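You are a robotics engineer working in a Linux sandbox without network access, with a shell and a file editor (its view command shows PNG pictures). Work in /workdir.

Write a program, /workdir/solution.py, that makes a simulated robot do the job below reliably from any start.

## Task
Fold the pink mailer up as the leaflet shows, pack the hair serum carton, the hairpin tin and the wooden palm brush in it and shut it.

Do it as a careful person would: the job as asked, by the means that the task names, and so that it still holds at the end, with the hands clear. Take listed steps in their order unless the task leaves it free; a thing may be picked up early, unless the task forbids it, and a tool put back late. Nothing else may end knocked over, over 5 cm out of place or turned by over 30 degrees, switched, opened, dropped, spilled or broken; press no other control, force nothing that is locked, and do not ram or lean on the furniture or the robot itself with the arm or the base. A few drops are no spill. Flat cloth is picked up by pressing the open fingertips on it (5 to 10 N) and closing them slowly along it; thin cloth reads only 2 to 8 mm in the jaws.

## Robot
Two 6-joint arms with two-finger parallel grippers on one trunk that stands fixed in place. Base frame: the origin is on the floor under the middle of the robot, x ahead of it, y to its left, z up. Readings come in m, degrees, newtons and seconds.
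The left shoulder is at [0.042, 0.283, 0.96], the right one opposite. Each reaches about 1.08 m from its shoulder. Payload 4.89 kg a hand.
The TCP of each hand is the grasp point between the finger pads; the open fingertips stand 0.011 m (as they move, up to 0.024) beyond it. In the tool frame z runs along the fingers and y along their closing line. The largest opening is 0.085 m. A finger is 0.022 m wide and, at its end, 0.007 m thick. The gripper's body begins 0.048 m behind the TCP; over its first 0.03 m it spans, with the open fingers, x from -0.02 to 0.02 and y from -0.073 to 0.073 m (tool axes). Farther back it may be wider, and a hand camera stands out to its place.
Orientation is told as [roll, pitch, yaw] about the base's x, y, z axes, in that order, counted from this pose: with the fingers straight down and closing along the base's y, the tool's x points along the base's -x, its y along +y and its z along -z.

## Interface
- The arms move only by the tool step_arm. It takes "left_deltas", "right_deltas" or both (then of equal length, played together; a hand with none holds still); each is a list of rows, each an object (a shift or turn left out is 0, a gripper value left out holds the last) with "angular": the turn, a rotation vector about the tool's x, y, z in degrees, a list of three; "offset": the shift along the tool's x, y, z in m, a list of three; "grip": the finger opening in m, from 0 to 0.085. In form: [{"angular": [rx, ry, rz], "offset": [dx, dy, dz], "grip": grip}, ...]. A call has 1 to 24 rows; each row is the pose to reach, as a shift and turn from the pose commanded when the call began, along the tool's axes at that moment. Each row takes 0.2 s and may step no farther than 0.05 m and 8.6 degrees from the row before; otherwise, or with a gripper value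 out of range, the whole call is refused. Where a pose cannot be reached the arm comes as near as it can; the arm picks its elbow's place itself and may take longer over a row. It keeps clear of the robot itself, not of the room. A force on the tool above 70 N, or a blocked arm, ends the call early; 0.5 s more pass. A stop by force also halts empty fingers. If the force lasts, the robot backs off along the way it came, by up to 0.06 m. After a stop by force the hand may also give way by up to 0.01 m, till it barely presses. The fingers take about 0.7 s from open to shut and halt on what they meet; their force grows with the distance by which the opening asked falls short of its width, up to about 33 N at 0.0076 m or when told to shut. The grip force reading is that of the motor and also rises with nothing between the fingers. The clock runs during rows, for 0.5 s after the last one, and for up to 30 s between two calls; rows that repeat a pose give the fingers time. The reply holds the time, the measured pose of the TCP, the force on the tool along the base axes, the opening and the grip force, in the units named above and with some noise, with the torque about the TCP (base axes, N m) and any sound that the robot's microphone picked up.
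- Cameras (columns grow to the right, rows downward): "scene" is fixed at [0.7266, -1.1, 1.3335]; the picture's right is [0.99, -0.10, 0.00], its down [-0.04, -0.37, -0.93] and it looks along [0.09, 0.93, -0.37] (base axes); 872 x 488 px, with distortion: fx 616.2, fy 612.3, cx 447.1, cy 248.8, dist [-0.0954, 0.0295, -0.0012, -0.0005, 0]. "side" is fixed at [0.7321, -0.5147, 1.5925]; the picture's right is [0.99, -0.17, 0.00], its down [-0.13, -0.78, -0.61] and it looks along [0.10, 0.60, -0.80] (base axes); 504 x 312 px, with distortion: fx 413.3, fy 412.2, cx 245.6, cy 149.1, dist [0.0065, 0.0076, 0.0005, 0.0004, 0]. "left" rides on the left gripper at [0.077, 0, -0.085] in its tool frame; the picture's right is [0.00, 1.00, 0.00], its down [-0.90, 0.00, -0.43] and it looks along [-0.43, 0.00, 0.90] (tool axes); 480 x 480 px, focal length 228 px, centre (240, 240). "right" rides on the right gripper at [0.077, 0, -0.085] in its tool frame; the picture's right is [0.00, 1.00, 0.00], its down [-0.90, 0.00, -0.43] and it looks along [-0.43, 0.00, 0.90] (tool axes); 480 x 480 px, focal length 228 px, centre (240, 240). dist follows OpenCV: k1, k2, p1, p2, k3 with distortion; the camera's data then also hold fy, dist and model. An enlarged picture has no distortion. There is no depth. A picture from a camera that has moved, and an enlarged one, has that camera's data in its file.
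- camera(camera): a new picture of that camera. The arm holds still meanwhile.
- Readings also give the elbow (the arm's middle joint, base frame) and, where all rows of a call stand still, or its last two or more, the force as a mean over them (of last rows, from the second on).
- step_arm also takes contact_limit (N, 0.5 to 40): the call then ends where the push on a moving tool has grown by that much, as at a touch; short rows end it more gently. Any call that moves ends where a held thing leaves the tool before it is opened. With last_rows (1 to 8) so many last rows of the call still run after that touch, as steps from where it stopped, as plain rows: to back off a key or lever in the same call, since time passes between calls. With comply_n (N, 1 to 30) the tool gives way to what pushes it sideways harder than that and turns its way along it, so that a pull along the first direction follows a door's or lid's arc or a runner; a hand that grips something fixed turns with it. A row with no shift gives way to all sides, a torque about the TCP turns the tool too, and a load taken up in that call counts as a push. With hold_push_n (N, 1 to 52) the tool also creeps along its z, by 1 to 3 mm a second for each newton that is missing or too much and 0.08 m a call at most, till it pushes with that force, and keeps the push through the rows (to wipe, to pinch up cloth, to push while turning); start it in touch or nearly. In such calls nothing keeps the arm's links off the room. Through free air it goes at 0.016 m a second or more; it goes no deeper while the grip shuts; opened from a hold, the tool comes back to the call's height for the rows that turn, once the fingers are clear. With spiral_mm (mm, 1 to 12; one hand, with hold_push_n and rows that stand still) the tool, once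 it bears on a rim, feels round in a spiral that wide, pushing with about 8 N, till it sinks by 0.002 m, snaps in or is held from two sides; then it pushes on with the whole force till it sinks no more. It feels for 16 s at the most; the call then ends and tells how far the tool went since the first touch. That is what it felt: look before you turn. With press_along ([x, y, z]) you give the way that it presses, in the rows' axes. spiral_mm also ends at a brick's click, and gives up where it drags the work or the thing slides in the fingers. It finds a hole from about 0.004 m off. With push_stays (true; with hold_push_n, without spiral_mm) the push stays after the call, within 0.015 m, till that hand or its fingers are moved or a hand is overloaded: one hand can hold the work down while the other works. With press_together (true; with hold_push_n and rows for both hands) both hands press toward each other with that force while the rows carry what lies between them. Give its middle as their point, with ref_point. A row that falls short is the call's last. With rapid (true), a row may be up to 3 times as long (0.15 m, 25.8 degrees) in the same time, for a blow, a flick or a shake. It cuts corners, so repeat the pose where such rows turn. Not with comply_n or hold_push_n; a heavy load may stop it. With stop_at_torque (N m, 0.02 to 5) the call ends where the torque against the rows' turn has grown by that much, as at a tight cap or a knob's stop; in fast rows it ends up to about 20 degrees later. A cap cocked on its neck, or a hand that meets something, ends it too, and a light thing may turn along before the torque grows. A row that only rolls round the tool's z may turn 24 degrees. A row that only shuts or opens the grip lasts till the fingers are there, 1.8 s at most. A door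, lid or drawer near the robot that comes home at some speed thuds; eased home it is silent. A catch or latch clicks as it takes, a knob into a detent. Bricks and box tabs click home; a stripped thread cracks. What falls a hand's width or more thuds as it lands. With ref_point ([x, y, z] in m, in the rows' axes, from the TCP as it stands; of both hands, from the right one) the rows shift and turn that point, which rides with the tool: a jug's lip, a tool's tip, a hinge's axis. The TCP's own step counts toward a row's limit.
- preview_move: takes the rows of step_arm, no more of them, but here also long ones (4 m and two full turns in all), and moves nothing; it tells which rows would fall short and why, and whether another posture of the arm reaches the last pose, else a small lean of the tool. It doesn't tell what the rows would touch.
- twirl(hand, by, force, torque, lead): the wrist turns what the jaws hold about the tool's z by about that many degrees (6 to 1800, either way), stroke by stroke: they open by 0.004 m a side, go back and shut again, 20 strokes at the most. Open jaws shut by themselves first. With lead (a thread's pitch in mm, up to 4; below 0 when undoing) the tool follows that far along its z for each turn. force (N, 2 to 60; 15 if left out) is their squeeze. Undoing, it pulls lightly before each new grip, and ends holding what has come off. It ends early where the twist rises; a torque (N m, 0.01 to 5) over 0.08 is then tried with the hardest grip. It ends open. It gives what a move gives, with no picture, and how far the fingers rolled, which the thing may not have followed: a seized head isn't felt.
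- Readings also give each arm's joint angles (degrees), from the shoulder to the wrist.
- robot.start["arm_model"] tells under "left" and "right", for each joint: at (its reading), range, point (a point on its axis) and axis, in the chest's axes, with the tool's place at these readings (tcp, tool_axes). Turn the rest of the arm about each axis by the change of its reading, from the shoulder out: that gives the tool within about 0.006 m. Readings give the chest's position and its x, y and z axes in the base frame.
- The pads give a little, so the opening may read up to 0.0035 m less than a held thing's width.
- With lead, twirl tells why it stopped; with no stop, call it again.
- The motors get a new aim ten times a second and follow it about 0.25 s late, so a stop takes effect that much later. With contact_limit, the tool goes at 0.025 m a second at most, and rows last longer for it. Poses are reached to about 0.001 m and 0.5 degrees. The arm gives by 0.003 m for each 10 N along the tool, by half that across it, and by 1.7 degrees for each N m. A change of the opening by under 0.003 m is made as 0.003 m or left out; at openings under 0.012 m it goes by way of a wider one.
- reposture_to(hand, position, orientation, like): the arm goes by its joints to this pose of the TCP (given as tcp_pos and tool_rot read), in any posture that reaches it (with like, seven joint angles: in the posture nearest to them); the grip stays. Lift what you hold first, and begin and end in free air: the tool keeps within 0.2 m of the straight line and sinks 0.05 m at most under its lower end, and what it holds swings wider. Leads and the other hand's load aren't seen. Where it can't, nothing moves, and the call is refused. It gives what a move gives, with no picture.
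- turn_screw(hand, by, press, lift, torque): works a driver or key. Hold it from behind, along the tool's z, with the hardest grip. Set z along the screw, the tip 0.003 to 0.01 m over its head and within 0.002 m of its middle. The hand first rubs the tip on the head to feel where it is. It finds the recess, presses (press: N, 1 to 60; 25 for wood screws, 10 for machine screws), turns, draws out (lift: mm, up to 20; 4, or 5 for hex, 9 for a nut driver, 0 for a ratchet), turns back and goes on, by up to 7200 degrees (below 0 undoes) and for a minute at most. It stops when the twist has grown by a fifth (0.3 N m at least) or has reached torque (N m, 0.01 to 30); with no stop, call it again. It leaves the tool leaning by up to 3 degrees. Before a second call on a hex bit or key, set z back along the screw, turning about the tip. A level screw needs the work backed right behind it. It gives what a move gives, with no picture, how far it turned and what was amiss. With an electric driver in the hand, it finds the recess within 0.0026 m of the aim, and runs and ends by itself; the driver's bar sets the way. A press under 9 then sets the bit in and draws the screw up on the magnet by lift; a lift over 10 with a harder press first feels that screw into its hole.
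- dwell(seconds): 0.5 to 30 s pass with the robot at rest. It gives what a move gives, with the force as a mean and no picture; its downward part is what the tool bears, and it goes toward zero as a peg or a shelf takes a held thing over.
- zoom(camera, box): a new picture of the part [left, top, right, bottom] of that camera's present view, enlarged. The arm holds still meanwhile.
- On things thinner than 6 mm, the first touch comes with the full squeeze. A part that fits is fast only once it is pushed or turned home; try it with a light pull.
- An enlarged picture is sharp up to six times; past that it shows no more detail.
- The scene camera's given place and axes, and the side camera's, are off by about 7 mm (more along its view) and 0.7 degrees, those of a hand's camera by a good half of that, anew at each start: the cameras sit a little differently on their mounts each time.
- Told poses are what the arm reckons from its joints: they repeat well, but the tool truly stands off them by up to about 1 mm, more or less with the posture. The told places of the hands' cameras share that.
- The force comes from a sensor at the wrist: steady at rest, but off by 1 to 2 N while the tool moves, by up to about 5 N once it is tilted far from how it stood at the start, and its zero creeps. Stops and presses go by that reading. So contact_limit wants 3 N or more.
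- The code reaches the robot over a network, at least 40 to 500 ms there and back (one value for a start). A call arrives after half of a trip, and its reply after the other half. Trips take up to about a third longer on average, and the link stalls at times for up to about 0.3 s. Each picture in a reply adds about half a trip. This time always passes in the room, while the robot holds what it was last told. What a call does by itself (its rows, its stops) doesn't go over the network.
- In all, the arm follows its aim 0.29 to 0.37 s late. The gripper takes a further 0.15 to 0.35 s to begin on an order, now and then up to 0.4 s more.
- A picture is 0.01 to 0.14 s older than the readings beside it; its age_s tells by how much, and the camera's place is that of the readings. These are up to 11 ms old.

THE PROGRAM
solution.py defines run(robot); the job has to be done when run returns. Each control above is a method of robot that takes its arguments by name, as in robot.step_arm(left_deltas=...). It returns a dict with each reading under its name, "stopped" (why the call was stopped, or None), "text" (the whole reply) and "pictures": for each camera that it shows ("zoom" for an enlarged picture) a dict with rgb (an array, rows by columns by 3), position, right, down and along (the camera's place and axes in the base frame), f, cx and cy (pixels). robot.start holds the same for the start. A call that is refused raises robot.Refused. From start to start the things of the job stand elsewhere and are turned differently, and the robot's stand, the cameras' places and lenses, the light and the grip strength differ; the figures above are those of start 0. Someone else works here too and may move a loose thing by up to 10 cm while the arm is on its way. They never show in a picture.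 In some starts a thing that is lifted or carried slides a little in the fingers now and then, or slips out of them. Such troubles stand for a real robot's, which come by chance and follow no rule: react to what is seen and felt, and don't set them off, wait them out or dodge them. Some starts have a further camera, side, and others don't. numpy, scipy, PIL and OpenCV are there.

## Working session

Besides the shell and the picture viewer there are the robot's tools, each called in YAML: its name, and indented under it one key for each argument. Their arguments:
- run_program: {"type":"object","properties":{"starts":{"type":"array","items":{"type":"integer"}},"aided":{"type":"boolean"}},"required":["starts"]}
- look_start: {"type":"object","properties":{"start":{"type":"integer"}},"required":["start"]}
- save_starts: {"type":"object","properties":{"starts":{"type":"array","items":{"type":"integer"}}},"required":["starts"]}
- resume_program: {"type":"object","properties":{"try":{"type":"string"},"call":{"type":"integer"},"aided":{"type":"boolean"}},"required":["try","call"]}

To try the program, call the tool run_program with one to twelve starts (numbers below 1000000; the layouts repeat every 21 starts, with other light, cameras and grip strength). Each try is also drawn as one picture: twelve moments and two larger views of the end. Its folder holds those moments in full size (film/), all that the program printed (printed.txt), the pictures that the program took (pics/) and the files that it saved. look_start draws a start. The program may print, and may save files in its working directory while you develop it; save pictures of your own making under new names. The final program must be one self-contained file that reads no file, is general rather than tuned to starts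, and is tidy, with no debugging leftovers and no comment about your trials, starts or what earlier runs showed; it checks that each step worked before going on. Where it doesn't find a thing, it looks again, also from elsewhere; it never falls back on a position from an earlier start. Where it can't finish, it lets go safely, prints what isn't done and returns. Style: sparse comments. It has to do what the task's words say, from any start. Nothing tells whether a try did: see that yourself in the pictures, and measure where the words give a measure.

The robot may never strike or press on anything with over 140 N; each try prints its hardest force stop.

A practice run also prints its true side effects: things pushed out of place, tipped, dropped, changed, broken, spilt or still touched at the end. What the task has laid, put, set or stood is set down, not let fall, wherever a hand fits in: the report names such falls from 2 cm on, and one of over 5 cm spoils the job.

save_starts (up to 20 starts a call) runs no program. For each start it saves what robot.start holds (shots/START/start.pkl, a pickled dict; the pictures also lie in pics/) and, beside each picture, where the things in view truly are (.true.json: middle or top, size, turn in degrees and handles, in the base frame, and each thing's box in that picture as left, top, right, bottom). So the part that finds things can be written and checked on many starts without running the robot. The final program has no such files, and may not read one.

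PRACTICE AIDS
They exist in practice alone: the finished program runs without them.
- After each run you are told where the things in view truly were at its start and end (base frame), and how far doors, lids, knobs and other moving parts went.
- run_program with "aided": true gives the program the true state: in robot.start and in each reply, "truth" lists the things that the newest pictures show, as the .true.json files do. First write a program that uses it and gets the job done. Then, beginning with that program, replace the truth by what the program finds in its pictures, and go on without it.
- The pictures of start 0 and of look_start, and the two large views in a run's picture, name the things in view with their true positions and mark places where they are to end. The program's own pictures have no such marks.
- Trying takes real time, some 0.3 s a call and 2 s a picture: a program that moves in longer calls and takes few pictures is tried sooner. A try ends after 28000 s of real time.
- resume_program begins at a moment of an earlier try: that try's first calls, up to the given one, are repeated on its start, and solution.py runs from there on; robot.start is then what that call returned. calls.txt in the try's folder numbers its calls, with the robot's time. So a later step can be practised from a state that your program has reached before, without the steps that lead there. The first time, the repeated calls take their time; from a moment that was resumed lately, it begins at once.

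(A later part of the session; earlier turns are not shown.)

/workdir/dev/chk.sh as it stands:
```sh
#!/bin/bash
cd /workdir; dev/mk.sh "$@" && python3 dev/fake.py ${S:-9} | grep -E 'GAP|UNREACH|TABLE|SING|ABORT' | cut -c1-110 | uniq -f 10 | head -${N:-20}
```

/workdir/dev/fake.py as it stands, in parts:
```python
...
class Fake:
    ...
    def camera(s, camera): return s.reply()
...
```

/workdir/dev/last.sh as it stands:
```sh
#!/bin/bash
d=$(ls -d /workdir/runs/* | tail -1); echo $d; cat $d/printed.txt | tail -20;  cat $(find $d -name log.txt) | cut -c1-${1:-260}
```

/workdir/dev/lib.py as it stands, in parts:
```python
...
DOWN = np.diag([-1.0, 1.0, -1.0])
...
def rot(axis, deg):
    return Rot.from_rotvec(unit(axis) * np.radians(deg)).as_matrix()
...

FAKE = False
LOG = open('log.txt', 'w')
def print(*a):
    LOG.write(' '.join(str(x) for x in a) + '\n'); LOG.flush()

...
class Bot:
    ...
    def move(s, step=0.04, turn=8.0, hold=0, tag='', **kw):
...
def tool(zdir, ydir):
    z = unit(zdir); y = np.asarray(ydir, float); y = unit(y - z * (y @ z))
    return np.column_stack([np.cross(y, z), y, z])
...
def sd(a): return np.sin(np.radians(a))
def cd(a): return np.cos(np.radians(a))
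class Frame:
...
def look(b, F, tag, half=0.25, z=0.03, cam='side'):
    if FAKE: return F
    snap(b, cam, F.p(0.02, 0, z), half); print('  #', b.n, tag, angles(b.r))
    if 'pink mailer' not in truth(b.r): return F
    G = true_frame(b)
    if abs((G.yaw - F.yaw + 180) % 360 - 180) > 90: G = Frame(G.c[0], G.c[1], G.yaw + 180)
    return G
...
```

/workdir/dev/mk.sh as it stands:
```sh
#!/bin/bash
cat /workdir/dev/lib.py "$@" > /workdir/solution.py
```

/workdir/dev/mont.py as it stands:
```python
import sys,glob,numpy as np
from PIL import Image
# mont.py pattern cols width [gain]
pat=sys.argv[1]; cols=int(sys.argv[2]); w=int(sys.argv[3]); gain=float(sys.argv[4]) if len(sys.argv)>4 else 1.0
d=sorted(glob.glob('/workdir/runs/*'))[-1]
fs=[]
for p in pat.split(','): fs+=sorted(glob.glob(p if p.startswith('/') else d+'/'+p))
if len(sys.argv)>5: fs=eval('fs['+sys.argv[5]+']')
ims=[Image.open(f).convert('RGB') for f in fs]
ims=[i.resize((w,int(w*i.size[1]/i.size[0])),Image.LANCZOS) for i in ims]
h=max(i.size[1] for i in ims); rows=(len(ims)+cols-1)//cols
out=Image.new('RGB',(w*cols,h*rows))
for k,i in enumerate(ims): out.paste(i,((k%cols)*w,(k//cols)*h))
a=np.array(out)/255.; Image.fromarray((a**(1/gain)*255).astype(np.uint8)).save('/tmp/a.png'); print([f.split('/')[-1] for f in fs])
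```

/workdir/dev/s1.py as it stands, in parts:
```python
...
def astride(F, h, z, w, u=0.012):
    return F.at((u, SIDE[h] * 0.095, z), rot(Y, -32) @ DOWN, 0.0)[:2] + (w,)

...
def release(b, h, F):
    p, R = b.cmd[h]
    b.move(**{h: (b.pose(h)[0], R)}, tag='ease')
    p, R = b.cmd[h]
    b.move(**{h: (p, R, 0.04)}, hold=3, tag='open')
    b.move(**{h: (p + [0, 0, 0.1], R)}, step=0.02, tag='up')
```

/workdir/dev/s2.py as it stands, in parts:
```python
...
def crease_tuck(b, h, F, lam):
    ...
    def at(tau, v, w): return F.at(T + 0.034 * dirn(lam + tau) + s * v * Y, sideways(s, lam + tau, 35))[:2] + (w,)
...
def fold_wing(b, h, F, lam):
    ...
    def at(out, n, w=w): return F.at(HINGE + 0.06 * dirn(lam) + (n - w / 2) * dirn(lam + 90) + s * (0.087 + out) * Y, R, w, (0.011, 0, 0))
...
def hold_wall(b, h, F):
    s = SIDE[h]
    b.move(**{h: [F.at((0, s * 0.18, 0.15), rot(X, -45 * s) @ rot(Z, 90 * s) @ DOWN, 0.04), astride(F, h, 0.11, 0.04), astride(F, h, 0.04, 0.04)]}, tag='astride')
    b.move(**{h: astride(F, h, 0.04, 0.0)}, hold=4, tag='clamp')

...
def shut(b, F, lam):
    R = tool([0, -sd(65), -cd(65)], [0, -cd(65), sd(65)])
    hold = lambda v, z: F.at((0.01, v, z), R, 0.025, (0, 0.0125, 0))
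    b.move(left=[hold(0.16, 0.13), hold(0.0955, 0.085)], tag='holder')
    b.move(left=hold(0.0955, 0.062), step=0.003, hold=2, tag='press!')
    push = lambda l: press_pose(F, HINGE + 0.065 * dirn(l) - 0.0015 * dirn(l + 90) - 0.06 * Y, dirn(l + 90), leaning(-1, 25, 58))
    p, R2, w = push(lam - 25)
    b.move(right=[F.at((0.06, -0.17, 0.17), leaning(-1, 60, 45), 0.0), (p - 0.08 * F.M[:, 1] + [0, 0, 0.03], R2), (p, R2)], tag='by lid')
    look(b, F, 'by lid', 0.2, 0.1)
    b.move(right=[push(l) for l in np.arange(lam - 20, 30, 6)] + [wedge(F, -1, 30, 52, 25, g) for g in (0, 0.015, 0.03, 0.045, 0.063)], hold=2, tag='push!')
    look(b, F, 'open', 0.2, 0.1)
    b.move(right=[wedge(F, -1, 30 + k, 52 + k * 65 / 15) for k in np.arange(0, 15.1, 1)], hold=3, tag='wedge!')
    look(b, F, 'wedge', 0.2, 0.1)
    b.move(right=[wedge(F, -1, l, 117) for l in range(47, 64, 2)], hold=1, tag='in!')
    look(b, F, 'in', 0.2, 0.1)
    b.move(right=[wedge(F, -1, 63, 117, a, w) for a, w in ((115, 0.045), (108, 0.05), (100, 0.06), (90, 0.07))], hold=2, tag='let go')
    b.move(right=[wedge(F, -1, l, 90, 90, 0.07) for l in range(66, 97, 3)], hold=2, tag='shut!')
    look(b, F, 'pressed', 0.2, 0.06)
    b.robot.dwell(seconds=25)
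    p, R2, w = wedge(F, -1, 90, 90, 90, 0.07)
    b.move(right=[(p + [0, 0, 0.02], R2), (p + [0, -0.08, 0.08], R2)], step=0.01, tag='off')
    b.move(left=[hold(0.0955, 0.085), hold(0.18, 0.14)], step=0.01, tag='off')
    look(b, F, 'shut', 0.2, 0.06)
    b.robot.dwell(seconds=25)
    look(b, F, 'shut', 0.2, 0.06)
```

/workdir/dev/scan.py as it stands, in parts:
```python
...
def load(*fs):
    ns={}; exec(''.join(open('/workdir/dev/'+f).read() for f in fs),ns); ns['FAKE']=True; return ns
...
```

View /tmp/a.png

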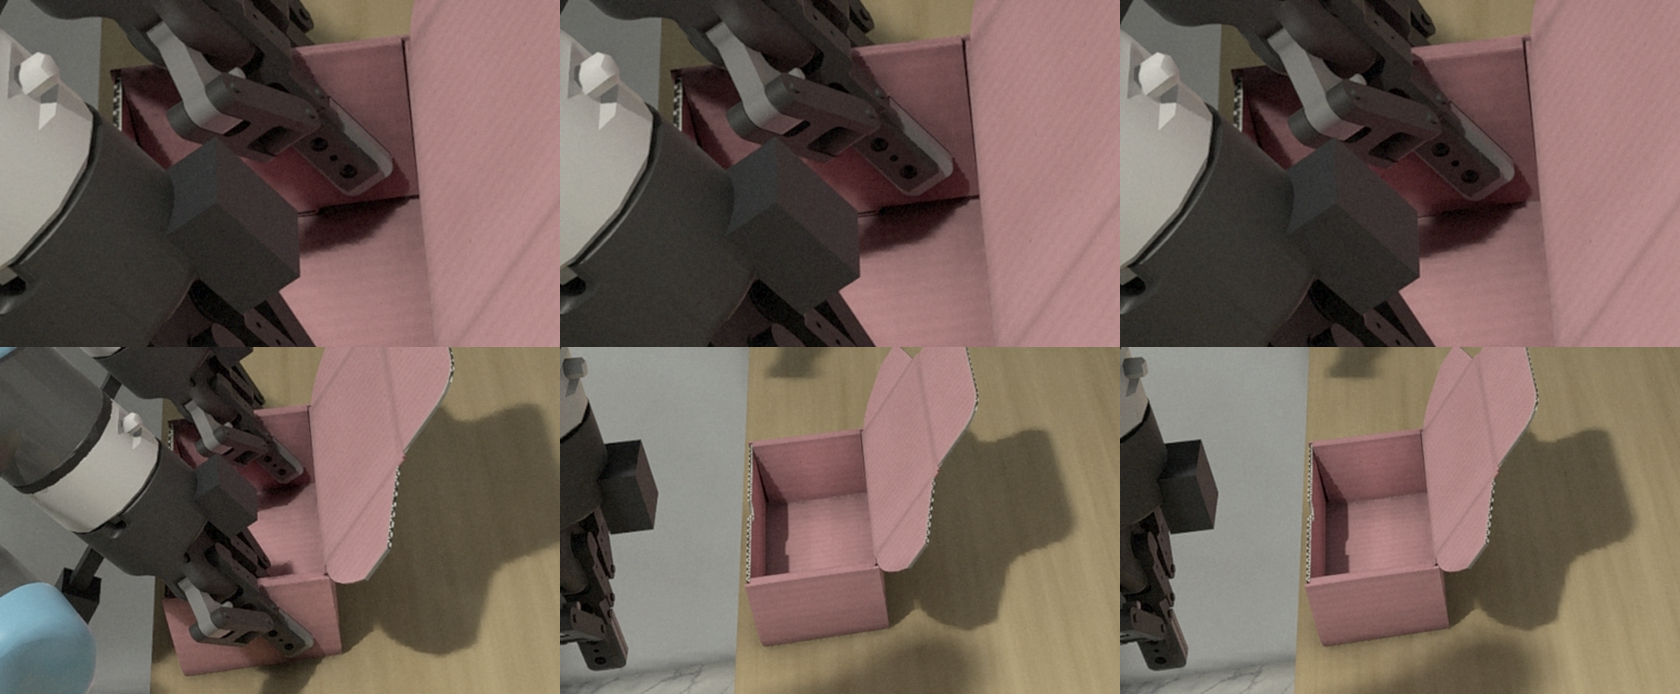

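```bash
cd /workdir && python3 - <<'E'
import json,glob
for f in glob.glob('shots/9/pics/000_side.true.json'):
    d=json.load(open(f)); print({k:v for k,v in d.items() if k!='things'})
    for t in d['things']:
        if 'mailer' not in t['name'] or t['name']=='pink mailer' or 'front wall' in t['name']: print(t)
E
sed -i 's/^FAKE = False/FAKE = False; CAMS = {}/' dev/lib.py
python3 - <<'E'
s=open('/workdir/dev/s2.py').read()
s=s.replace("R = tool([0, -sd(65), -cd(65)], [0, -cd(65), sd(65)])","R = rot(X, -65) @ DOWN").replace("R, 0.025, (0, 0.0125, 0))","R, 0.025, (0, -0.0125, 0))")
open('/workdir/dev/s2.py','w').write(s)
E
cat > dev/m2.py <<'E'

def main(b):
    if not FAKE:
        b.r = {**b.r, **b.robot.camera(camera='side')}; CAMS['side'] = b.r['pictures']['side']
    F = Frame(0.704, 0.211, 1)
    F = look(b, F, 'tray', 0.2, 0.1)
    b.move(left=[astride(F, 'left', 0.12, 0.04), astride(F, 'left', 0.04, 0.04)], right=F.at((-0.1, -0.35, 0.2), DOWN), tag='astride')
    b.move(left=astride(F, 'left', 0.04, 0.0), hold=4, tag='clamp')
    F = Frame(0.69, 0.11, -8)
    b.move(left=astride(F, 'left', 0.04, 0.0), step=0.015, hold=1, tag='carry')
    F = look(b, F, 'carried', 0.2, 0.1)
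    lam = -37
    crease_tuck(b, 'right', F, lam)
    F = fold_wing(b, 'right', F, lam)
    hold_wall(b, 'right', F)
    release(b, 'left', F)
    F = Frame(0.69, 0.13, 8)
    b.move(left=F.at((0.02, 0.22, 0.16), rot(X, -45) @ rot(Z, 90) @ DOWN, 0.07), tag='turn')
    b.move(right=astride(F, 'right', 0.04, 0.0), step=0.015, hold=1, tag='carry')
    F = fold_wing(b, 'left', F, lam)
    G = Frame(0.70, 0.10, 0)
    b.move(right=astride(G, 'right', 0.04, 0.0), step=0.015, hold=1, tag='carry')
    release(b, 'right', G)
    F = look(b, G, 'moved')
    shut(b, F, lam)
E
dev/chk.sh dev/s1.py dev/s2.py dev/m2.py; cut -c1-150 /tmp/log.txt | tail -50
```

```text
{'time_s': 0.0}
{'name': 'pink mailer', 'centre': [0.776, 0.173, 0.741], 'size': [0.196, 0.103, 0.003], 'yaw': -99.0, 'tilt': 0, 'foot_top_z': [0.74, 0.743], 'box': [153, 129, 199, 180]}
{'name': 'hair serum carton', 'centre': [0.838, -0.153, 0.757], 'size': [0.1, 0.034, 0.018], 'yaw': -85.0, 'tilt': 0, 'foot_top_z': [0.748, 0.766], 'box': [207, 226, 235, 276]}
{'name': 'hairpin tin', 'centre': [0.754, -0.167, 0.756], 'size': [0.071, 0.046, 0.016], 'yaw': -78.0, 'tilt': 0, 'foot_top_z': [0.748, 0.764], 'box': [164, 244, 195, 283]}
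{'name': 'wooden palm brush', 'centre': [0.922, -0.14, 0.757], 'size': [0.087, 0.046, 0.018], 'yaw': -75.0, 'tilt': 0, 'foot_top_z': [0.748, 0.766], 'box': [246, 221, 273, 256]}
{'name': 'pink mailer front wall', 'centre': [0.691, 0.187, 0.741], 'moves': 'turns', 'axis': [0.16, 0.99, 0.0], 'pivot': [0.725, 0.181, 0.741], 'now': 0.0, 'shut_open': [90.0, 0.0], 'box': [125, 130, 163, 181]}
{'name': 'goods board', 'centre': [0.838, -0.153, 0.744], 'size': [0.13, 0.25, 0.008], 'yaw': -81.0, 'tilt': 0, 'foot_top_z': [0.74, 0.748], 'box': [154, 213, 289, 303]}
{'name': 'hair towel', 'centre': [0.989, -0.393, 0.758], 'corners': [[1.086, -0.468, 0.746], [1.07, -0.295, 0.757], [0.92, -0.276, 0.759], [0.895, -0.488, 0.756]], 'top_z': 0.791, 'own_corners': [[0.944, -0.27, 0.744], [1.063, -0.308, 0.743], [1.13, -0.418, 0.743], [0.932, -0.479, 0.743]], 'lies_open': 0.34, 'box': [273, 289, 358, 314]}
[1] astride |l F=[0 0 0] q=[ -2  36 118 186  89  -1] |r F=[0 0 0] q=[ 14  20  94 113  90  13]   
[2] clamp |l F=[0 0 0] q=[ -2  36 118 186  89  -1]   
[3] carry |l F=[0 0 0] q=[  7  38 113 183  89  -1]   
[4] by tuck |r F=[0 0 0] q=[  6  58  49  91  29 114]   
[5] pinch |r F=[0 0 0] q=[  6  58  49  91  29 114]   
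[6] crease! |r F=[0 0 0] q=[ 13  54  94 219  55 102]   
[7] back |r F=[0 0 0] q=[ 10  45  84 164  43 116]   
[8] open |r F=[0 0 0] q=[ 10  45  84 164  43 116]   
[9] out |r F=[0 0 0] q=[  0  38  95 159  38 103]   
[10] by wing |r F=[0 0 0] q=[  1  62  63 104  24 108]   
[11] sweep! |r F=[0 0 0] q=[  6  54  73 119  22 121]   
[12] sweep! |r F=[0 0 0] q=[  7  55  72 120  22 123]   
[13] squeeze! |r F=[0 0 0] q=[  6  55  72 119  22 121]   
[14] open |r F=[0 0 0] q=[  7  55  72 120  22 123]   
[15] out |r F=[0 0 0] q=[ -2  49  79 102  25 102]   
[16] astride |r F=[0 0 0] q=[ 31  46  93 164 110  35]   
[17] clamp |r F=[0 0 0] q=[ 31  46  93 164 110  35]   
[18] ease |l F=[0 0 0] q=[  7  38 113 183  89  -1]   
[19] open |l F=[0 0 0] q=[  7  38 113 183  89  -1]   
[20] up |l F=[0 0 0] q=[  7  26 112 170  89  -1]   
[21] turn |l F=[0 0 0] q=[-24  25 102 112  47  69]   
[22] carry |r F=[0 0 0] q=[ 29  48  90 168 101  18]   
[23] by wing |l F=[0 0 0] q=[-16  61  58  71  34  78]   
[24] sweep! |l F=[0 0 0] q=[-13  49  74  80  31  83]   
[25] sweep! |l F=[0 0 0] q=[-12  50  73  81  30  84]   
[26] squeeze! |l F=[0 0 0] q=[-12  50  73  80  31  83]   
[27] open |l F=[0 0 0] q=[-12  50  74  81  30  84]   
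[28] out |l F=[0 0 0] q=[-21  49  72  70  37  73]   
[29] carry |r F=[0 0 0] q=[ 28  46  93 168 104  24]   
[30] ease |r F=[0 0 0] q=[ 28  46  93 168 104  24]   
[31] open |r F=[0 0 0] q=[ 28  46  93 168 104  24]   
[32] up |r F=[0 0 0] q=[ 28  37  91 157 104  24]   
[33] holder |l F=[0 0 0] q=[-14  43  96 112  28 -30]   
[34] press! |l F=[0 0 0] q=[-14  46  96 115  28 -30]   
[35] by lid |r F=[0 0 0] q=[  8  58  67 138  33  -8]   
[36] push! |r F=[0 0 0] q=[ 11  45  85 147  34  -2]   
[37] wedge! |r F=[0 0 0] q=[  9  44  94 152  33 -89]   
[38] in! |r F=[0 0 0] q=[   9   45   97  156   33 -109]   
[39] let go |r F=[0 0 0] q=[ 10  44  98 158  34 -71]   
[40] shut! |r F=[0 0 0] q=[ 11  47  99 162  34 -71]   
[41] off |r F=[0 0 0] q=[  3  33 104 142  32 -84]   
[42] off |l F=[0 0 0] q=[-21  38  91  92  32 -42]   
```

resume_program:
  try: "028_start9"
  call: 158
  aided: true

```text
start 9: the program ran to its end; ended at 636 s after 64 calls; force stops 0; side effects: none; picture: runs/029_start9/film.png
truly, at the start (base frame, m): pink mailer middle [0.776, 0.173, 0.741], turned -99.0 degrees; hair serum carton middle [0.838, -0.153, 0.757], turned -85.0 degrees; pink mailer inside top [0.78, 0.172, 0.743], turned -99.0 degrees; hairpin tin middle [0.754, -0.167, 0.756], turned -78.0 degrees; wooden palm brush middle [0.922, -0.14, 0.757], turned -75.0 degrees; pink mailer left front ear middle [0.712, 0.302, 0.741], turned to -0.0 degrees (shut 90.0, open 0.0); pink mailer front wall middle [0.691, 0.187, 0.741], turned to 0.0 degrees (shut 90.0, open 0.0); pink mailer left outer wall middle [0.798, 0.304, 0.741], turned to -0.0 degrees (shut 90.0, open 0.0); goods board middle [0.838, -0.153, 0.744], turned -81.0 degrees; pink mailer left wall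 top middle [0.804, 0.341, 0.741], turned to -0.0 degrees (shut 90.0, open 0.0); pink mailer left inner wall middle [0.81, 0.378, 0.741], turned to -0.0 degrees (shut 90.0, open 0.0); pink mailer left back ear middle [0.878, 0.275, 0.741], turned to 0.0 degrees (shut 90.0, open 0.0); pink mailer back wall middle [0.861, 0.158, 0.741], turned to -0.0 degrees (shut 90.0, open 0.0); pink mailer right inner wall middle [0.742, -0.032, 0.741], turned to -0.0 degrees (shut 90.0, open 0.0); pink mailer right front ear middle [0.673, 0.07, 0.741], turned to -0.0 degrees (shut 90.0, open 0.0); hair towel middle [0.989, -0.393, 0.758], its own corners [[0.944, -0.27, 0.744], [1.063, -0.308, 0.743], [1.13, -0.418, 0.743], [0.932, -0.479, 0.743]], 34% lying open
truly, at the end (base frame, m): pink mailer middle [0.7, 0.101, 0.741], turned -90.0 degrees; hair serum carton middle [0.838, -0.153, 0.757], turned -85.0 degrees; pink mailer inside top [0.704, 0.101, 0.743], turned -90.0 degrees; hairpin tin middle [0.754, -0.167, 0.756], turned -78.0 degrees; wooden palm brush middle [0.922, -0.14, 0.757], turned -75.0 degrees; pink mailer right wall top middle [0.699, 0.006, 0.811], turned to 89.6 degrees (shut 90.0, open 0.0); pink mailer left wall top middle [0.7, 0.196, 0.811], turned to 85.1 degrees (shut 90.0, open 0.0); pink mailer right front ear middle [0.67, 0.006, 0.775], turned to 89.5 degrees (shut 90.0, open 0.0); pink mailer left outer wall middle [0.7, 0.2, 0.776], turned to 89.6 degrees (shut 90.0, open 0.0); pink mailer right lid wing middle [0.701, 0.016, 0.783], turned to 94.8 degrees (shut 90.0, open 0.0); pink mailer right outer wall middle [0.699, 0.003, 0.776], turned to 89.6 degrees (shut 90.0, open 0.0); pink mailer left inner wall middle [0.7, 0.192, 0.777],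 turned to 94.3 degrees (shut 90.0, open 0.0); pink mailer left back ear middle [0.728, 0.196, 0.774], turned to 89.5 degrees (shut 90.0, open 0.0); pink mailer right inner wall middle [0.699, 0.01, 0.777], turned to 89.8 degrees (shut 90.0, open 0.0); pink mailer left lid wing middle [0.702, 0.186, 0.783], turned to 95.5 degrees (shut 90.0, open 0.0); pink mailer left front ear middle [0.671, 0.196, 0.775], turned to 89.5 degrees (shut 90.0, open 0.0)
truly, parts that move: pink mailer left front ear turns from 90 (shut) to 0 (open) degrees: -0 at the start, -51.5 to 159.5 on the way, 89.5 at the end; pink mailer front wall turns from 90 (shut) to 0 (open) degrees: 0 at the start, 0 to 153.1 on the way, 89.3 at the end; pink mailer left outer wall turns from 90 (shut) to 0 (open) degrees: -0 at the start, -0.1 to 90.4 on the way, 89.6 at the end; pink mailer left wall top turns from 90 (shut) to 0 (open) degrees: -0 at the start, -0 to 88.4 on the way, 85.1 at the end; pink mailer left inner wall turns from 90 (shut) to 0 (open) degrees: -0 at the start, -0 to 136.3 on the way, 94.3 at the end; pink mailer left back ear turns from 90 (shut) to 0 (open) degrees: 0 at the start, -53.5 to 152 on the way, 89.5 at the end; pink mailer back wall turns from 90 (shut) to 0 (open) degrees: -0 at the start, -0 to 153.7 on the way, 91.1 at the end; pink mailer right inner wall turns from 90 (shut) to 0 (open) degrees: -0 at the start, -0 to 135.5 on the way, 89.8 at the end
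```

```bash
cd /workdir && dev/last.sh 220; python3 dev/mont.py 'pics/*zoom.png' 4 450 1.3 -16:
```

```text
/workdir/runs/029_start9
  # 1 tray fw=91 lbe=90 lfe=90 liw=92 llw=0 low=90 lwt=87 rfe=90 rlw=1 row=90 rwt=93 M=[0.704, 0.211, 0.741] 1.0 tilt 0
  # 5 carried bw=90 fw=91 lbe=90 lfe=90 liw=93 llw=0 low=90 lwt=87 l=-37 riw=87 rwt=93 M=[0.691, 0.108, 0.742] -8.0 tilt 0
[8] crease! |r F=[-2  0  3]   
  # 9 tuck bw=89 fw=91 lbe=90 lfe=90 liw=93 llw=0 low=90 lwt=87 l=-35 rlw=1 tf=99 M=[0.691, 0.108, 0.742] -8.0 tilt 0
[14] sweep! |r F=[ 0 -2  3]   
[15] sweep! |r F=[ 0 -1  4]   
  # 16 swept lbe=90 lfe=90 liw=94 llw=0 low=90 lwt=86 l=-32 rbe=90 rlw=132 rwt=92 tf=52 M=[0.691, 0.109, 0.742] -8.0 tilt 0
[17] squeeze! |r F=[-1  0  4]   
  # 18 squeezed lbe=90 lfe=90 liw=94 llw=0 low=90 lwt=86 l=-37 rbe=90 rlw=159 rwt=92 tf=52 M=[0.691, 0.109, 0.742] -8.0 tilt 0
  # 21 wing bw=90 fw=90 lbe=90 lfe=90 liw=94 llw=0 low=90 lwt=86 l=-38 rlw=95 rwt=92 M=[0.691, 0.108, 0.742] -8.0 tilt 0
[30] sweep! |l F=[ 2  0 -3]   
[31] sweep! |l F=[ 2  0 -2]   
  # 32 swept lbe=90 llw=133 lwt=85 l=-33 rbe=90 rfe=90 riw=89 rlw=95 row=90 rwt=92 tf=52 M=[0.69, 0.13, 0.742] 8.0 tilt 0
[33] squeeze! |l F=[ 2 -1 -2]   
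  # 34 squeezed lbe=90 llw=160 lwt=85 l=-38 rbe=90 rfe=90 riw=89 rlw=95 row=90 rwt=92 tf=52 M=[0.69, 0.13, 0.742] 8.0 tilt 0
  # 37 wing bw=90 fw=90 lbe=90 llw=96 lwt=85 rbe=90 rfe=90 riw=89 rlw=95 row=90 rwt=92 M=[0.69, 0.13, 0.742] 8.0 tilt 0
  # 42 moved lbe=90 llw=96 lwt=85 l=-38 rbe=90 rfe=90 riw=89 rlw=95 row=90 rwt=90 tf=52 M=[0.7, 0.101, 0.741] 0.0 tilt 0
[44] press! |l F=[-3 -2 18] e=7,1d   
  # 46 by lid lbe=90 lfe=90 liw=95 llw=96 low=90 lwt=85 l=-37 rbe=90 rlw=95 rwt=90 tf=52 M=[0.7, 0.101, 0.743] 0.0 tilt 1
[47] push! |r F=[1 0 3]   
  # 48 open bw=91 lbe=90 lfe=90 liw=95 llw=96 low=90 lwt=85 l=28 rlw=95 rwt=90 tf=52 M=[0.7, 0.101, 0.742] 0.0 tilt 0
[49] wedge! |r F=[-3  2  6] e=2,0d   
  # 50 wedge lbe=90 lfe=90 liw=95 llw=96 low=90 lwt=85 l=42 riw=89 rlw=95 rwt=90 tf=113 M=[0.7, 0.1, 0.741] 0.0 tilt 0
[51] in! |r F=[-2  3  6] e=2,0d   
  # 52 in lbe=90 lfe=90 liw=94 llw=96 low=90 lwt=85 rfe=90 riw=89 rlw=95 rwt=90 tf=114 M=[0.701, 0.1, 0.741] 0.0 tilt 0
[54] shut! |r F=[-1 -1  7] e=2,0d   
  # 55 pressed lbe=90 lfe=90 liw=94 llw=96 low=90 lwt=85 rfe=90 riw=90 rlw=95 row=90 rwt=90 M=[0.7, 0.1, 0.741] 0.0 tilt 0
  # 58 shut lbe=90 lfe=90 liw=94 llw=96 low=90 lwt=85 rfe=90 riw=90 rlw=95 row=90 rwt=90 M=[0.7, 0.101, 0.741] 0.0 tilt 0
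  # 59 shut lbe=90 lfe=90 liw=94 llw=96 low=90 lwt=85 rfe=90 riw=90 rlw=95 row=90 rwt=90 M=[0.7, 0.101, 0.741] 0.0 tilt 0
['202_zoom.png', '207_zoom.png', '214_zoom.png', '218_zoom.png', '221_zoom.png', '233_zoom.png', '236_zoom.png', '240_zoom.png', '245_zoom.png', '249_zoom.png', '252_zoom.png', '254_zoom.png', '256_zoom.png', '259_zoom.png', '264_zoom.png', '267_zoom.png']
```

View /tmp/a.png

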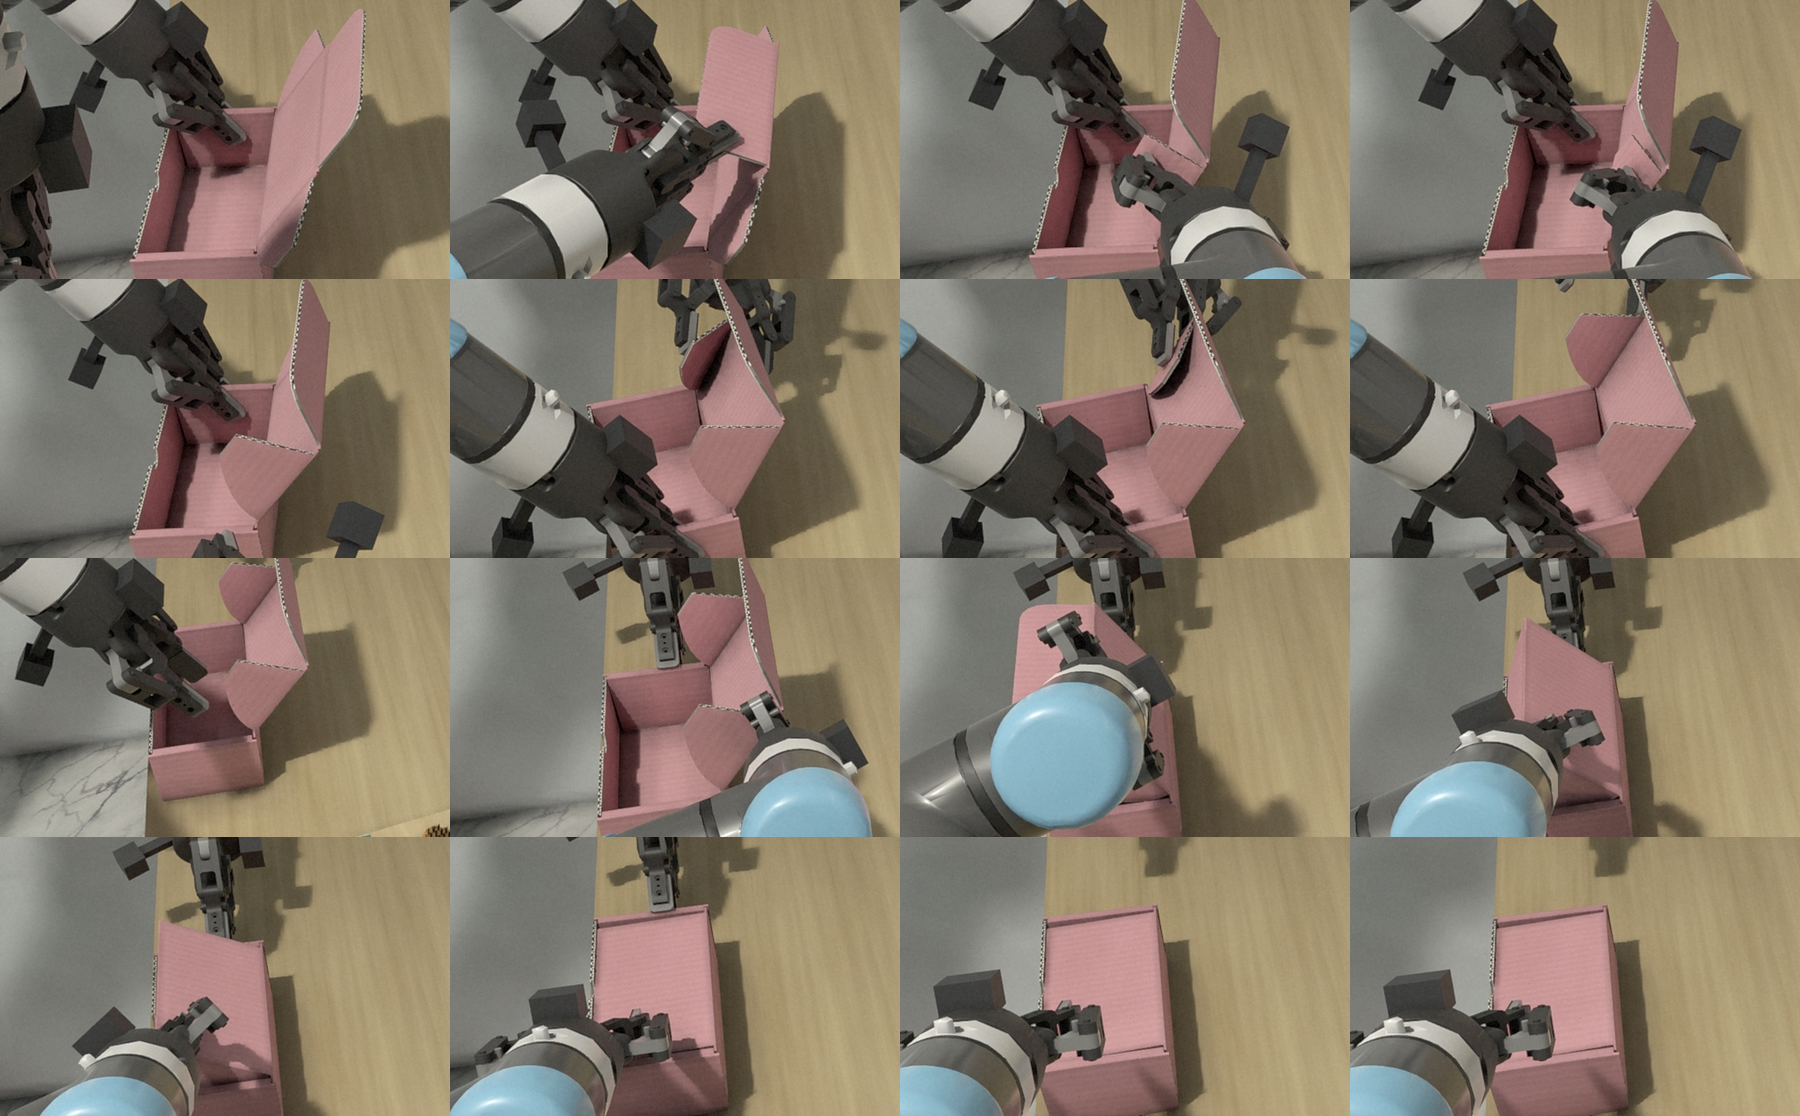

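View /workdir/runs/029_start9/film.png

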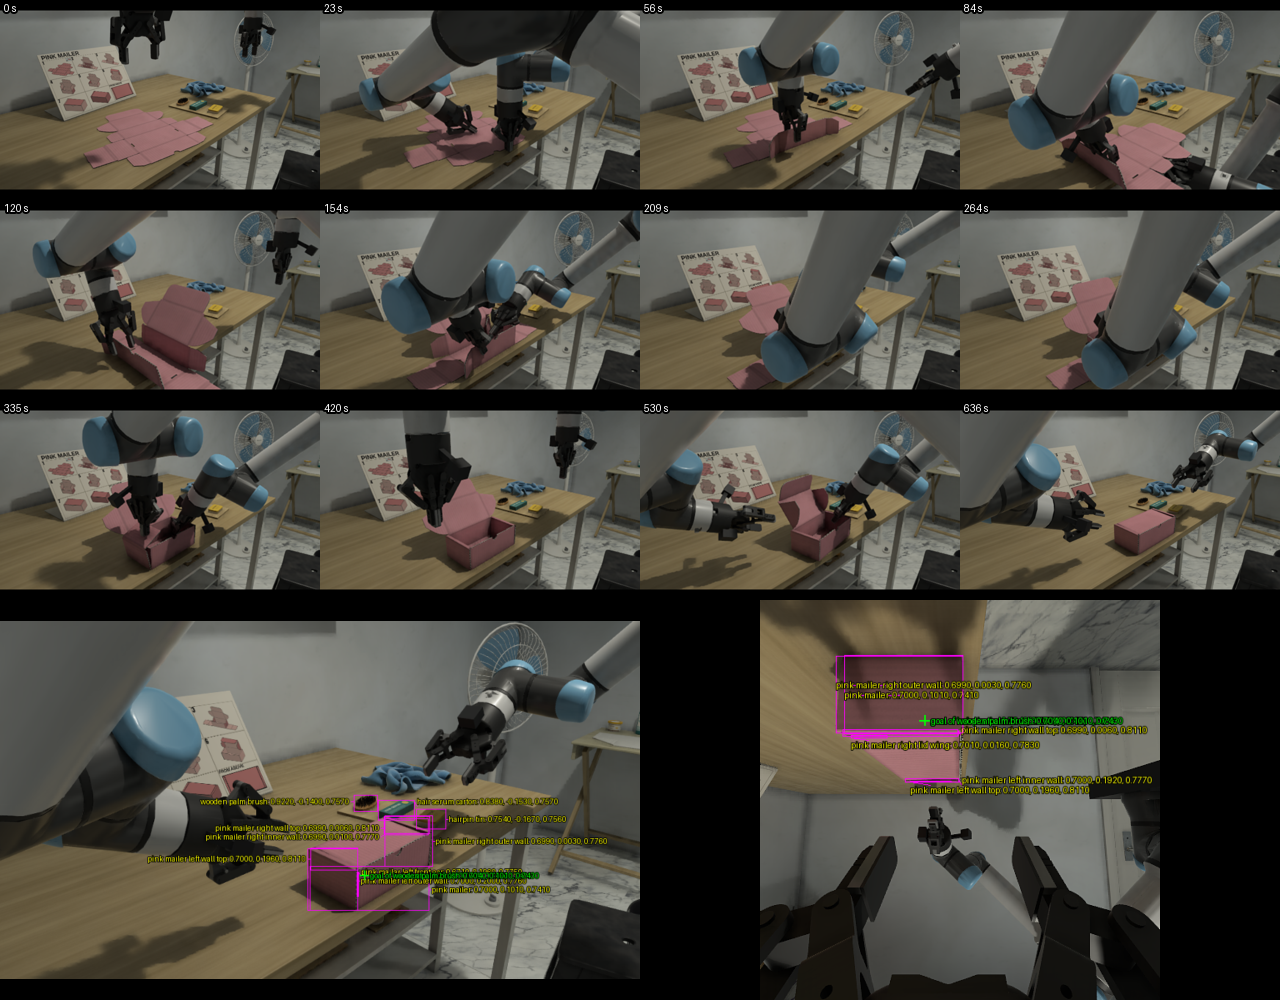

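```bash
cd /workdir && cat runs/029_start9/printed.txt | head; ls runs/029_start9 runs/029_start9/film; python3 dev/mont.py 'pics/*zoom.png' 2 900 1.3 -2:
```

```text
runs/029_start9:
calls.txt
film
film.png
log.txt
pics
printed.txt
solution.py

runs/029_start9/film:
00_0s.png
01_23s.png
02_56s.png
03_84s.png
04_120s.png
05_154s.png
06_209s.png
07_264s.png
08_335s.png
09_420s.png
10_530s.png
11_636s.png
['264_zoom.png', '267_zoom.png']
```

View /tmp/a.png

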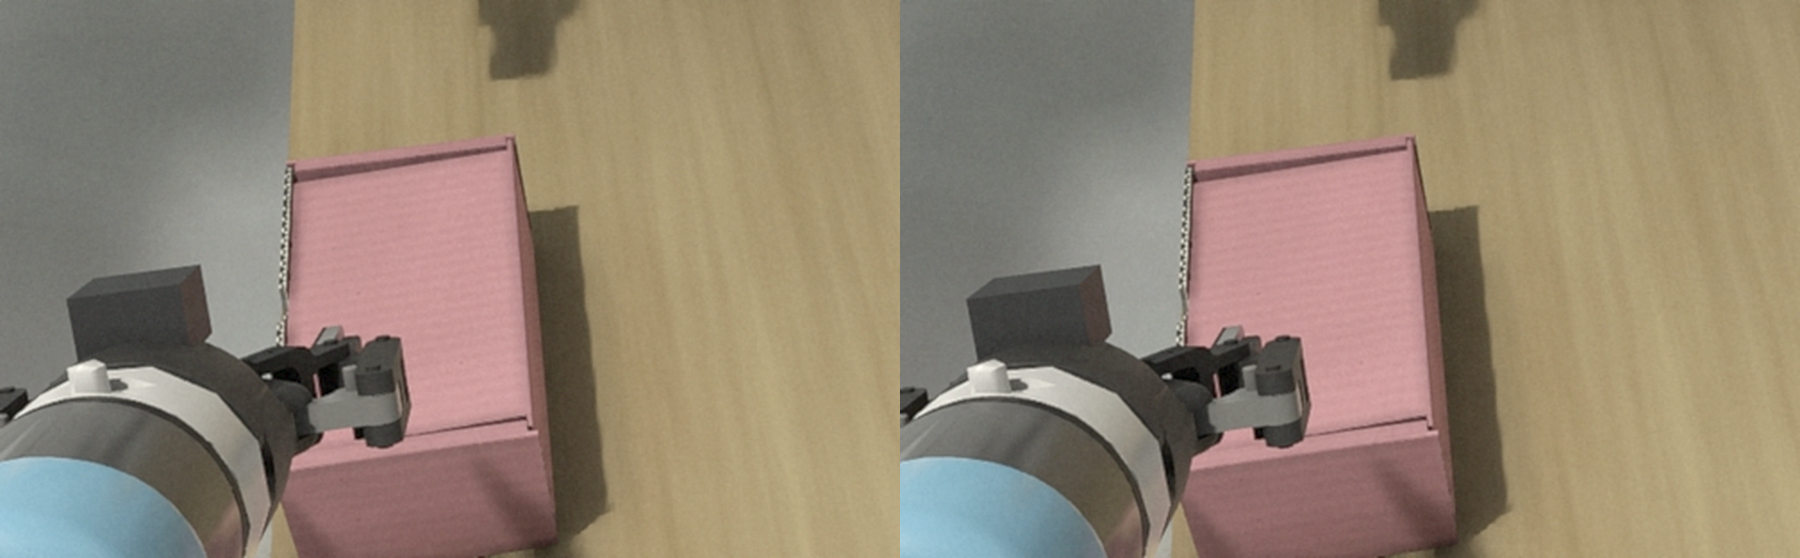

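```bash
cd /workdir && python3 - <<'E'
import json,glob,pickle,numpy as np
for n in range(21):
    T={}
    for f in glob.glob(f'shots/{n}/pics/*.true.json'):
        for t in json.load(open(f))['things']: T[t['name']]=t
    st=pickle.load(open(f'shots/{n}/start.pkl','rb'))
    m=T['pink mailer']; yaw=m['yaw']+90; yaw=(yaw+90)%180-90; a=np.radians(yaw); c=m['centre']
    ex=lambda v: c[0]-0.126*np.cos(a)-v*np.sin(a)
    it=' '.join(f"{k.split()[-1][:3]}({T[k]['centre'][0]:.2f},{T[k]['centre'][1]:.2f},{(T[k]['yaw']+180)%180-90:.0f})" for k in ('hairpin tin','hair serum carton','wooden palm brush') if k in T)
    print(n,c[:2],yaw,f'{ex(-0.04):.3f} {ex(0.04):.3f}',it,'side' in st['pictures'],np.round(st['pictures']['scene']['position'],2),np.round(st['left_tcp_pos'],2),np.round(st['right_tcp_pos'],2))
print([t for t in T.values() if 'inside' in t['name'] or 'goal' in t['name']])
E
python3 dev/mont.py '/workdir/shots/[0-7]/pics/000_right.png,/workdir/shots/[0-3]/pics/000_left.png' 4 420 1.0
```

```text
0 [0.761, 0.191] -12.0 0.629 0.646 tin(0.73,-0.15,-7) car(0.81,-0.16,-14) bru(0.89,-0.18,-4) True [ 0.73 -1.1   1.33] [0.57 0.22 1.01] [ 0.56 -0.28  1.01]
1 [0.749, 0.179] -10.0 0.618 0.632 tin(0.74,-0.19,2) car(0.82,-0.19,-5) bru(0.91,-0.19,5) True [0.28 0.65 1.26] [0.7  0.36 1.01] [ 0.61 -0.25  0.97]
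2 [0.767, 0.19] -14.0 0.635 0.654 tin(0.74,-0.15,-4) car(0.83,-0.16,-11) bru(0.91,-0.17,-1) True [ 0.61 -1.16  1.12] [0.54 0.26 0.99] [ 0.39 -0.61  1.04]
3 [0.777, 0.216] -6.0 0.648 0.656 tin(0.73,-0.16,-3) car(0.81,-0.17,-10) bru(0.90,-0.18,0) True [ 0.19 -0.96  1.14] [0.53 0.19 1.04] [ 0.68 -0.32  1.07]
4 [0.782, 0.177] 19.0 0.676 0.650 tin(0.76,-0.15,-8) car(0.84,-0.17,-15) bru(0.93,-0.18,-5) True [ 0.29 -0.52  1.19] [0.72 0.29 0.98] [ 0.58 -0.21  1.06]
5 [0.743, 0.19] 15.0 0.632 0.611 tin(0.70,-0.15,-5) car(0.78,-0.17,-12) bru(0.87,-0.18,-2) True [ 0.94 -0.75  1.12] [0.59 0.21 1.03] [ 0.6  -0.25  0.99]
6 [0.77, 0.209] 3.0 0.646 0.642 tin(0.73,-0.19,21) car(0.81,-0.16,14) bru(0.89,-0.14,24) True [ 0.25 -0.59  1.1 ] [0.51 0.22 1.03] [ 0.56 -0.28  1.02]
7 [0.748, 0.16] 15.0 0.637 0.616 tin(0.71,-0.17,-5) car(0.80,-0.18,-12) bru(0.88,-0.19,-2) True [ 0.38 -1.03  1.12] [0.66 0.3  0.98] [ 0.63 -0.28  1.01]
8 [0.76, 0.191] -2.0 0.633 0.635 tin(0.70,-0.18,-1) car(0.78,-0.19,-8) bru(0.87,-0.20,2) True [ 0.63 -0.71  1.27] [0.61 0.32 1.02] [ 0.63 -0.26  0.98]
9 [0.776, 0.173] -9.0 0.645 0.658 tin(0.75,-0.17,12) car(0.84,-0.15,5) bru(0.92,-0.14,15) True [0.26 0.63 1.13] [0.69 0.3  1.05] [ 0.69 -0.31  0.99]
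10 [0.757, 0.129] -27.0 0.627 0.663 tin(0.73,-0.17,5) car(0.81,-0.17,-2) bru(0.90,-0.17,8) True [ 0.18 -0.5   1.21] [0.62 0.24 1.01] [ 0.64 -0.32  0.97]
11 [0.779, 0.147] 32.0 0.693 0.651 tin(0.72,-0.19,9) car(0.81,-0.18,2) bru(0.89,-0.17,12) True [ 0.19 -0.5   1.09] [0.53 0.19 1.08] [ 0.52 -0.2   1.07]
12 [0.768, 0.215] -13.0 0.636 0.654 tin(0.75,-0.19,6) car(0.84,-0.18,-1) bru(0.92,-0.18,9) True [ 0.5 -0.7  1.1] [0.62 0.33 0.97] [ 0.65 -0.29  1.03]
13 [0.741, 0.171] -8.0 0.611 0.622 tin(0.73,-0.17,-4) car(0.82,-0.18,-11) bru(0.90,-0.19,-1) True [ 0.73 -0.79  1.14] [0.57 0.27 0.99] [ 0.53 -0.29  0.98]
14 [0.735, 0.202] -8.0 0.605 0.616 tin(0.71,-0.16,-2) car(0.80,-0.17,-9) bru(0.89,-0.18,1) True [0.17 0.67 1.04] [0.62 0.34 1.06] [ 0.57 -0.21  1.02]
15 [0.793, 0.183] 18.0 0.686 0.661 tin(0.72,-0.15,-11) car(0.80,-0.17,-18) bru(0.88,-0.19,-8) True [0.18 0.63 1.13] [0.6  0.33 1.07] [ 0.54 -0.17  1.07]
16 [0.759, 0.21] -36.0 0.634 0.681 tin(0.74,-0.18,22) car(0.82,-0.15,15) bru(0.90,-0.12,25) True [ 0.1  -0.87  1.15] [0.68 0.36 1.04] [ 0.62 -0.27  1.05]
17 [0.739, 0.134] 23.0 0.639 0.607 tin(0.70,-0.19,11) car(0.78,-0.17,4) bru(0.86,-0.16,14) True [ 0.14 -0.55  1.07] [0.65 0.32 0.97] [ 0.67 -0.34  1.08]
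18 [0.739, 0.191] -10.0 0.608 0.622 tin(0.73,-0.17,3) car(0.81,-0.17,-4) bru(0.90,-0.17,6) True [ 0.43 -0.73  1.06] [0.55 0.27 1.08] [ 0.54 -0.28  1.04]
19 [0.757, 0.189] -3.0 0.629 0.633 tin(0.73,-0.15,-3) car(0.81,-0.16,-10) bru(0.90,-0.17,0) True [ 0.82 -0.78  1.21] [0.57 0.26 1.07] [ 0.55 -0.28  1.03]
20 [0.759, 0.14] -8.0 0.629 0.640 tin(0.74,-0.19,17) car(0.83,-0.17,10) bru(0.91,-0.15,20) True [ 0.28 -0.62  1.07] [0.53 0.19 1.  ] [ 0.7  -0.27  0.99]
[{'name': 'pink mailer inside', 'top': [0.763, 0.14, 0.743], 'size': [0.152, 0.076], 'yaw': -98.0}]
['000_right.png', '000_right.png', '000_right.png', '000_right.png', '000_right.png', '000_right.png', '000_right.png', '000_right.png', '000_left.png', '000_left.png', '000_left.png', '000_left.png']
```

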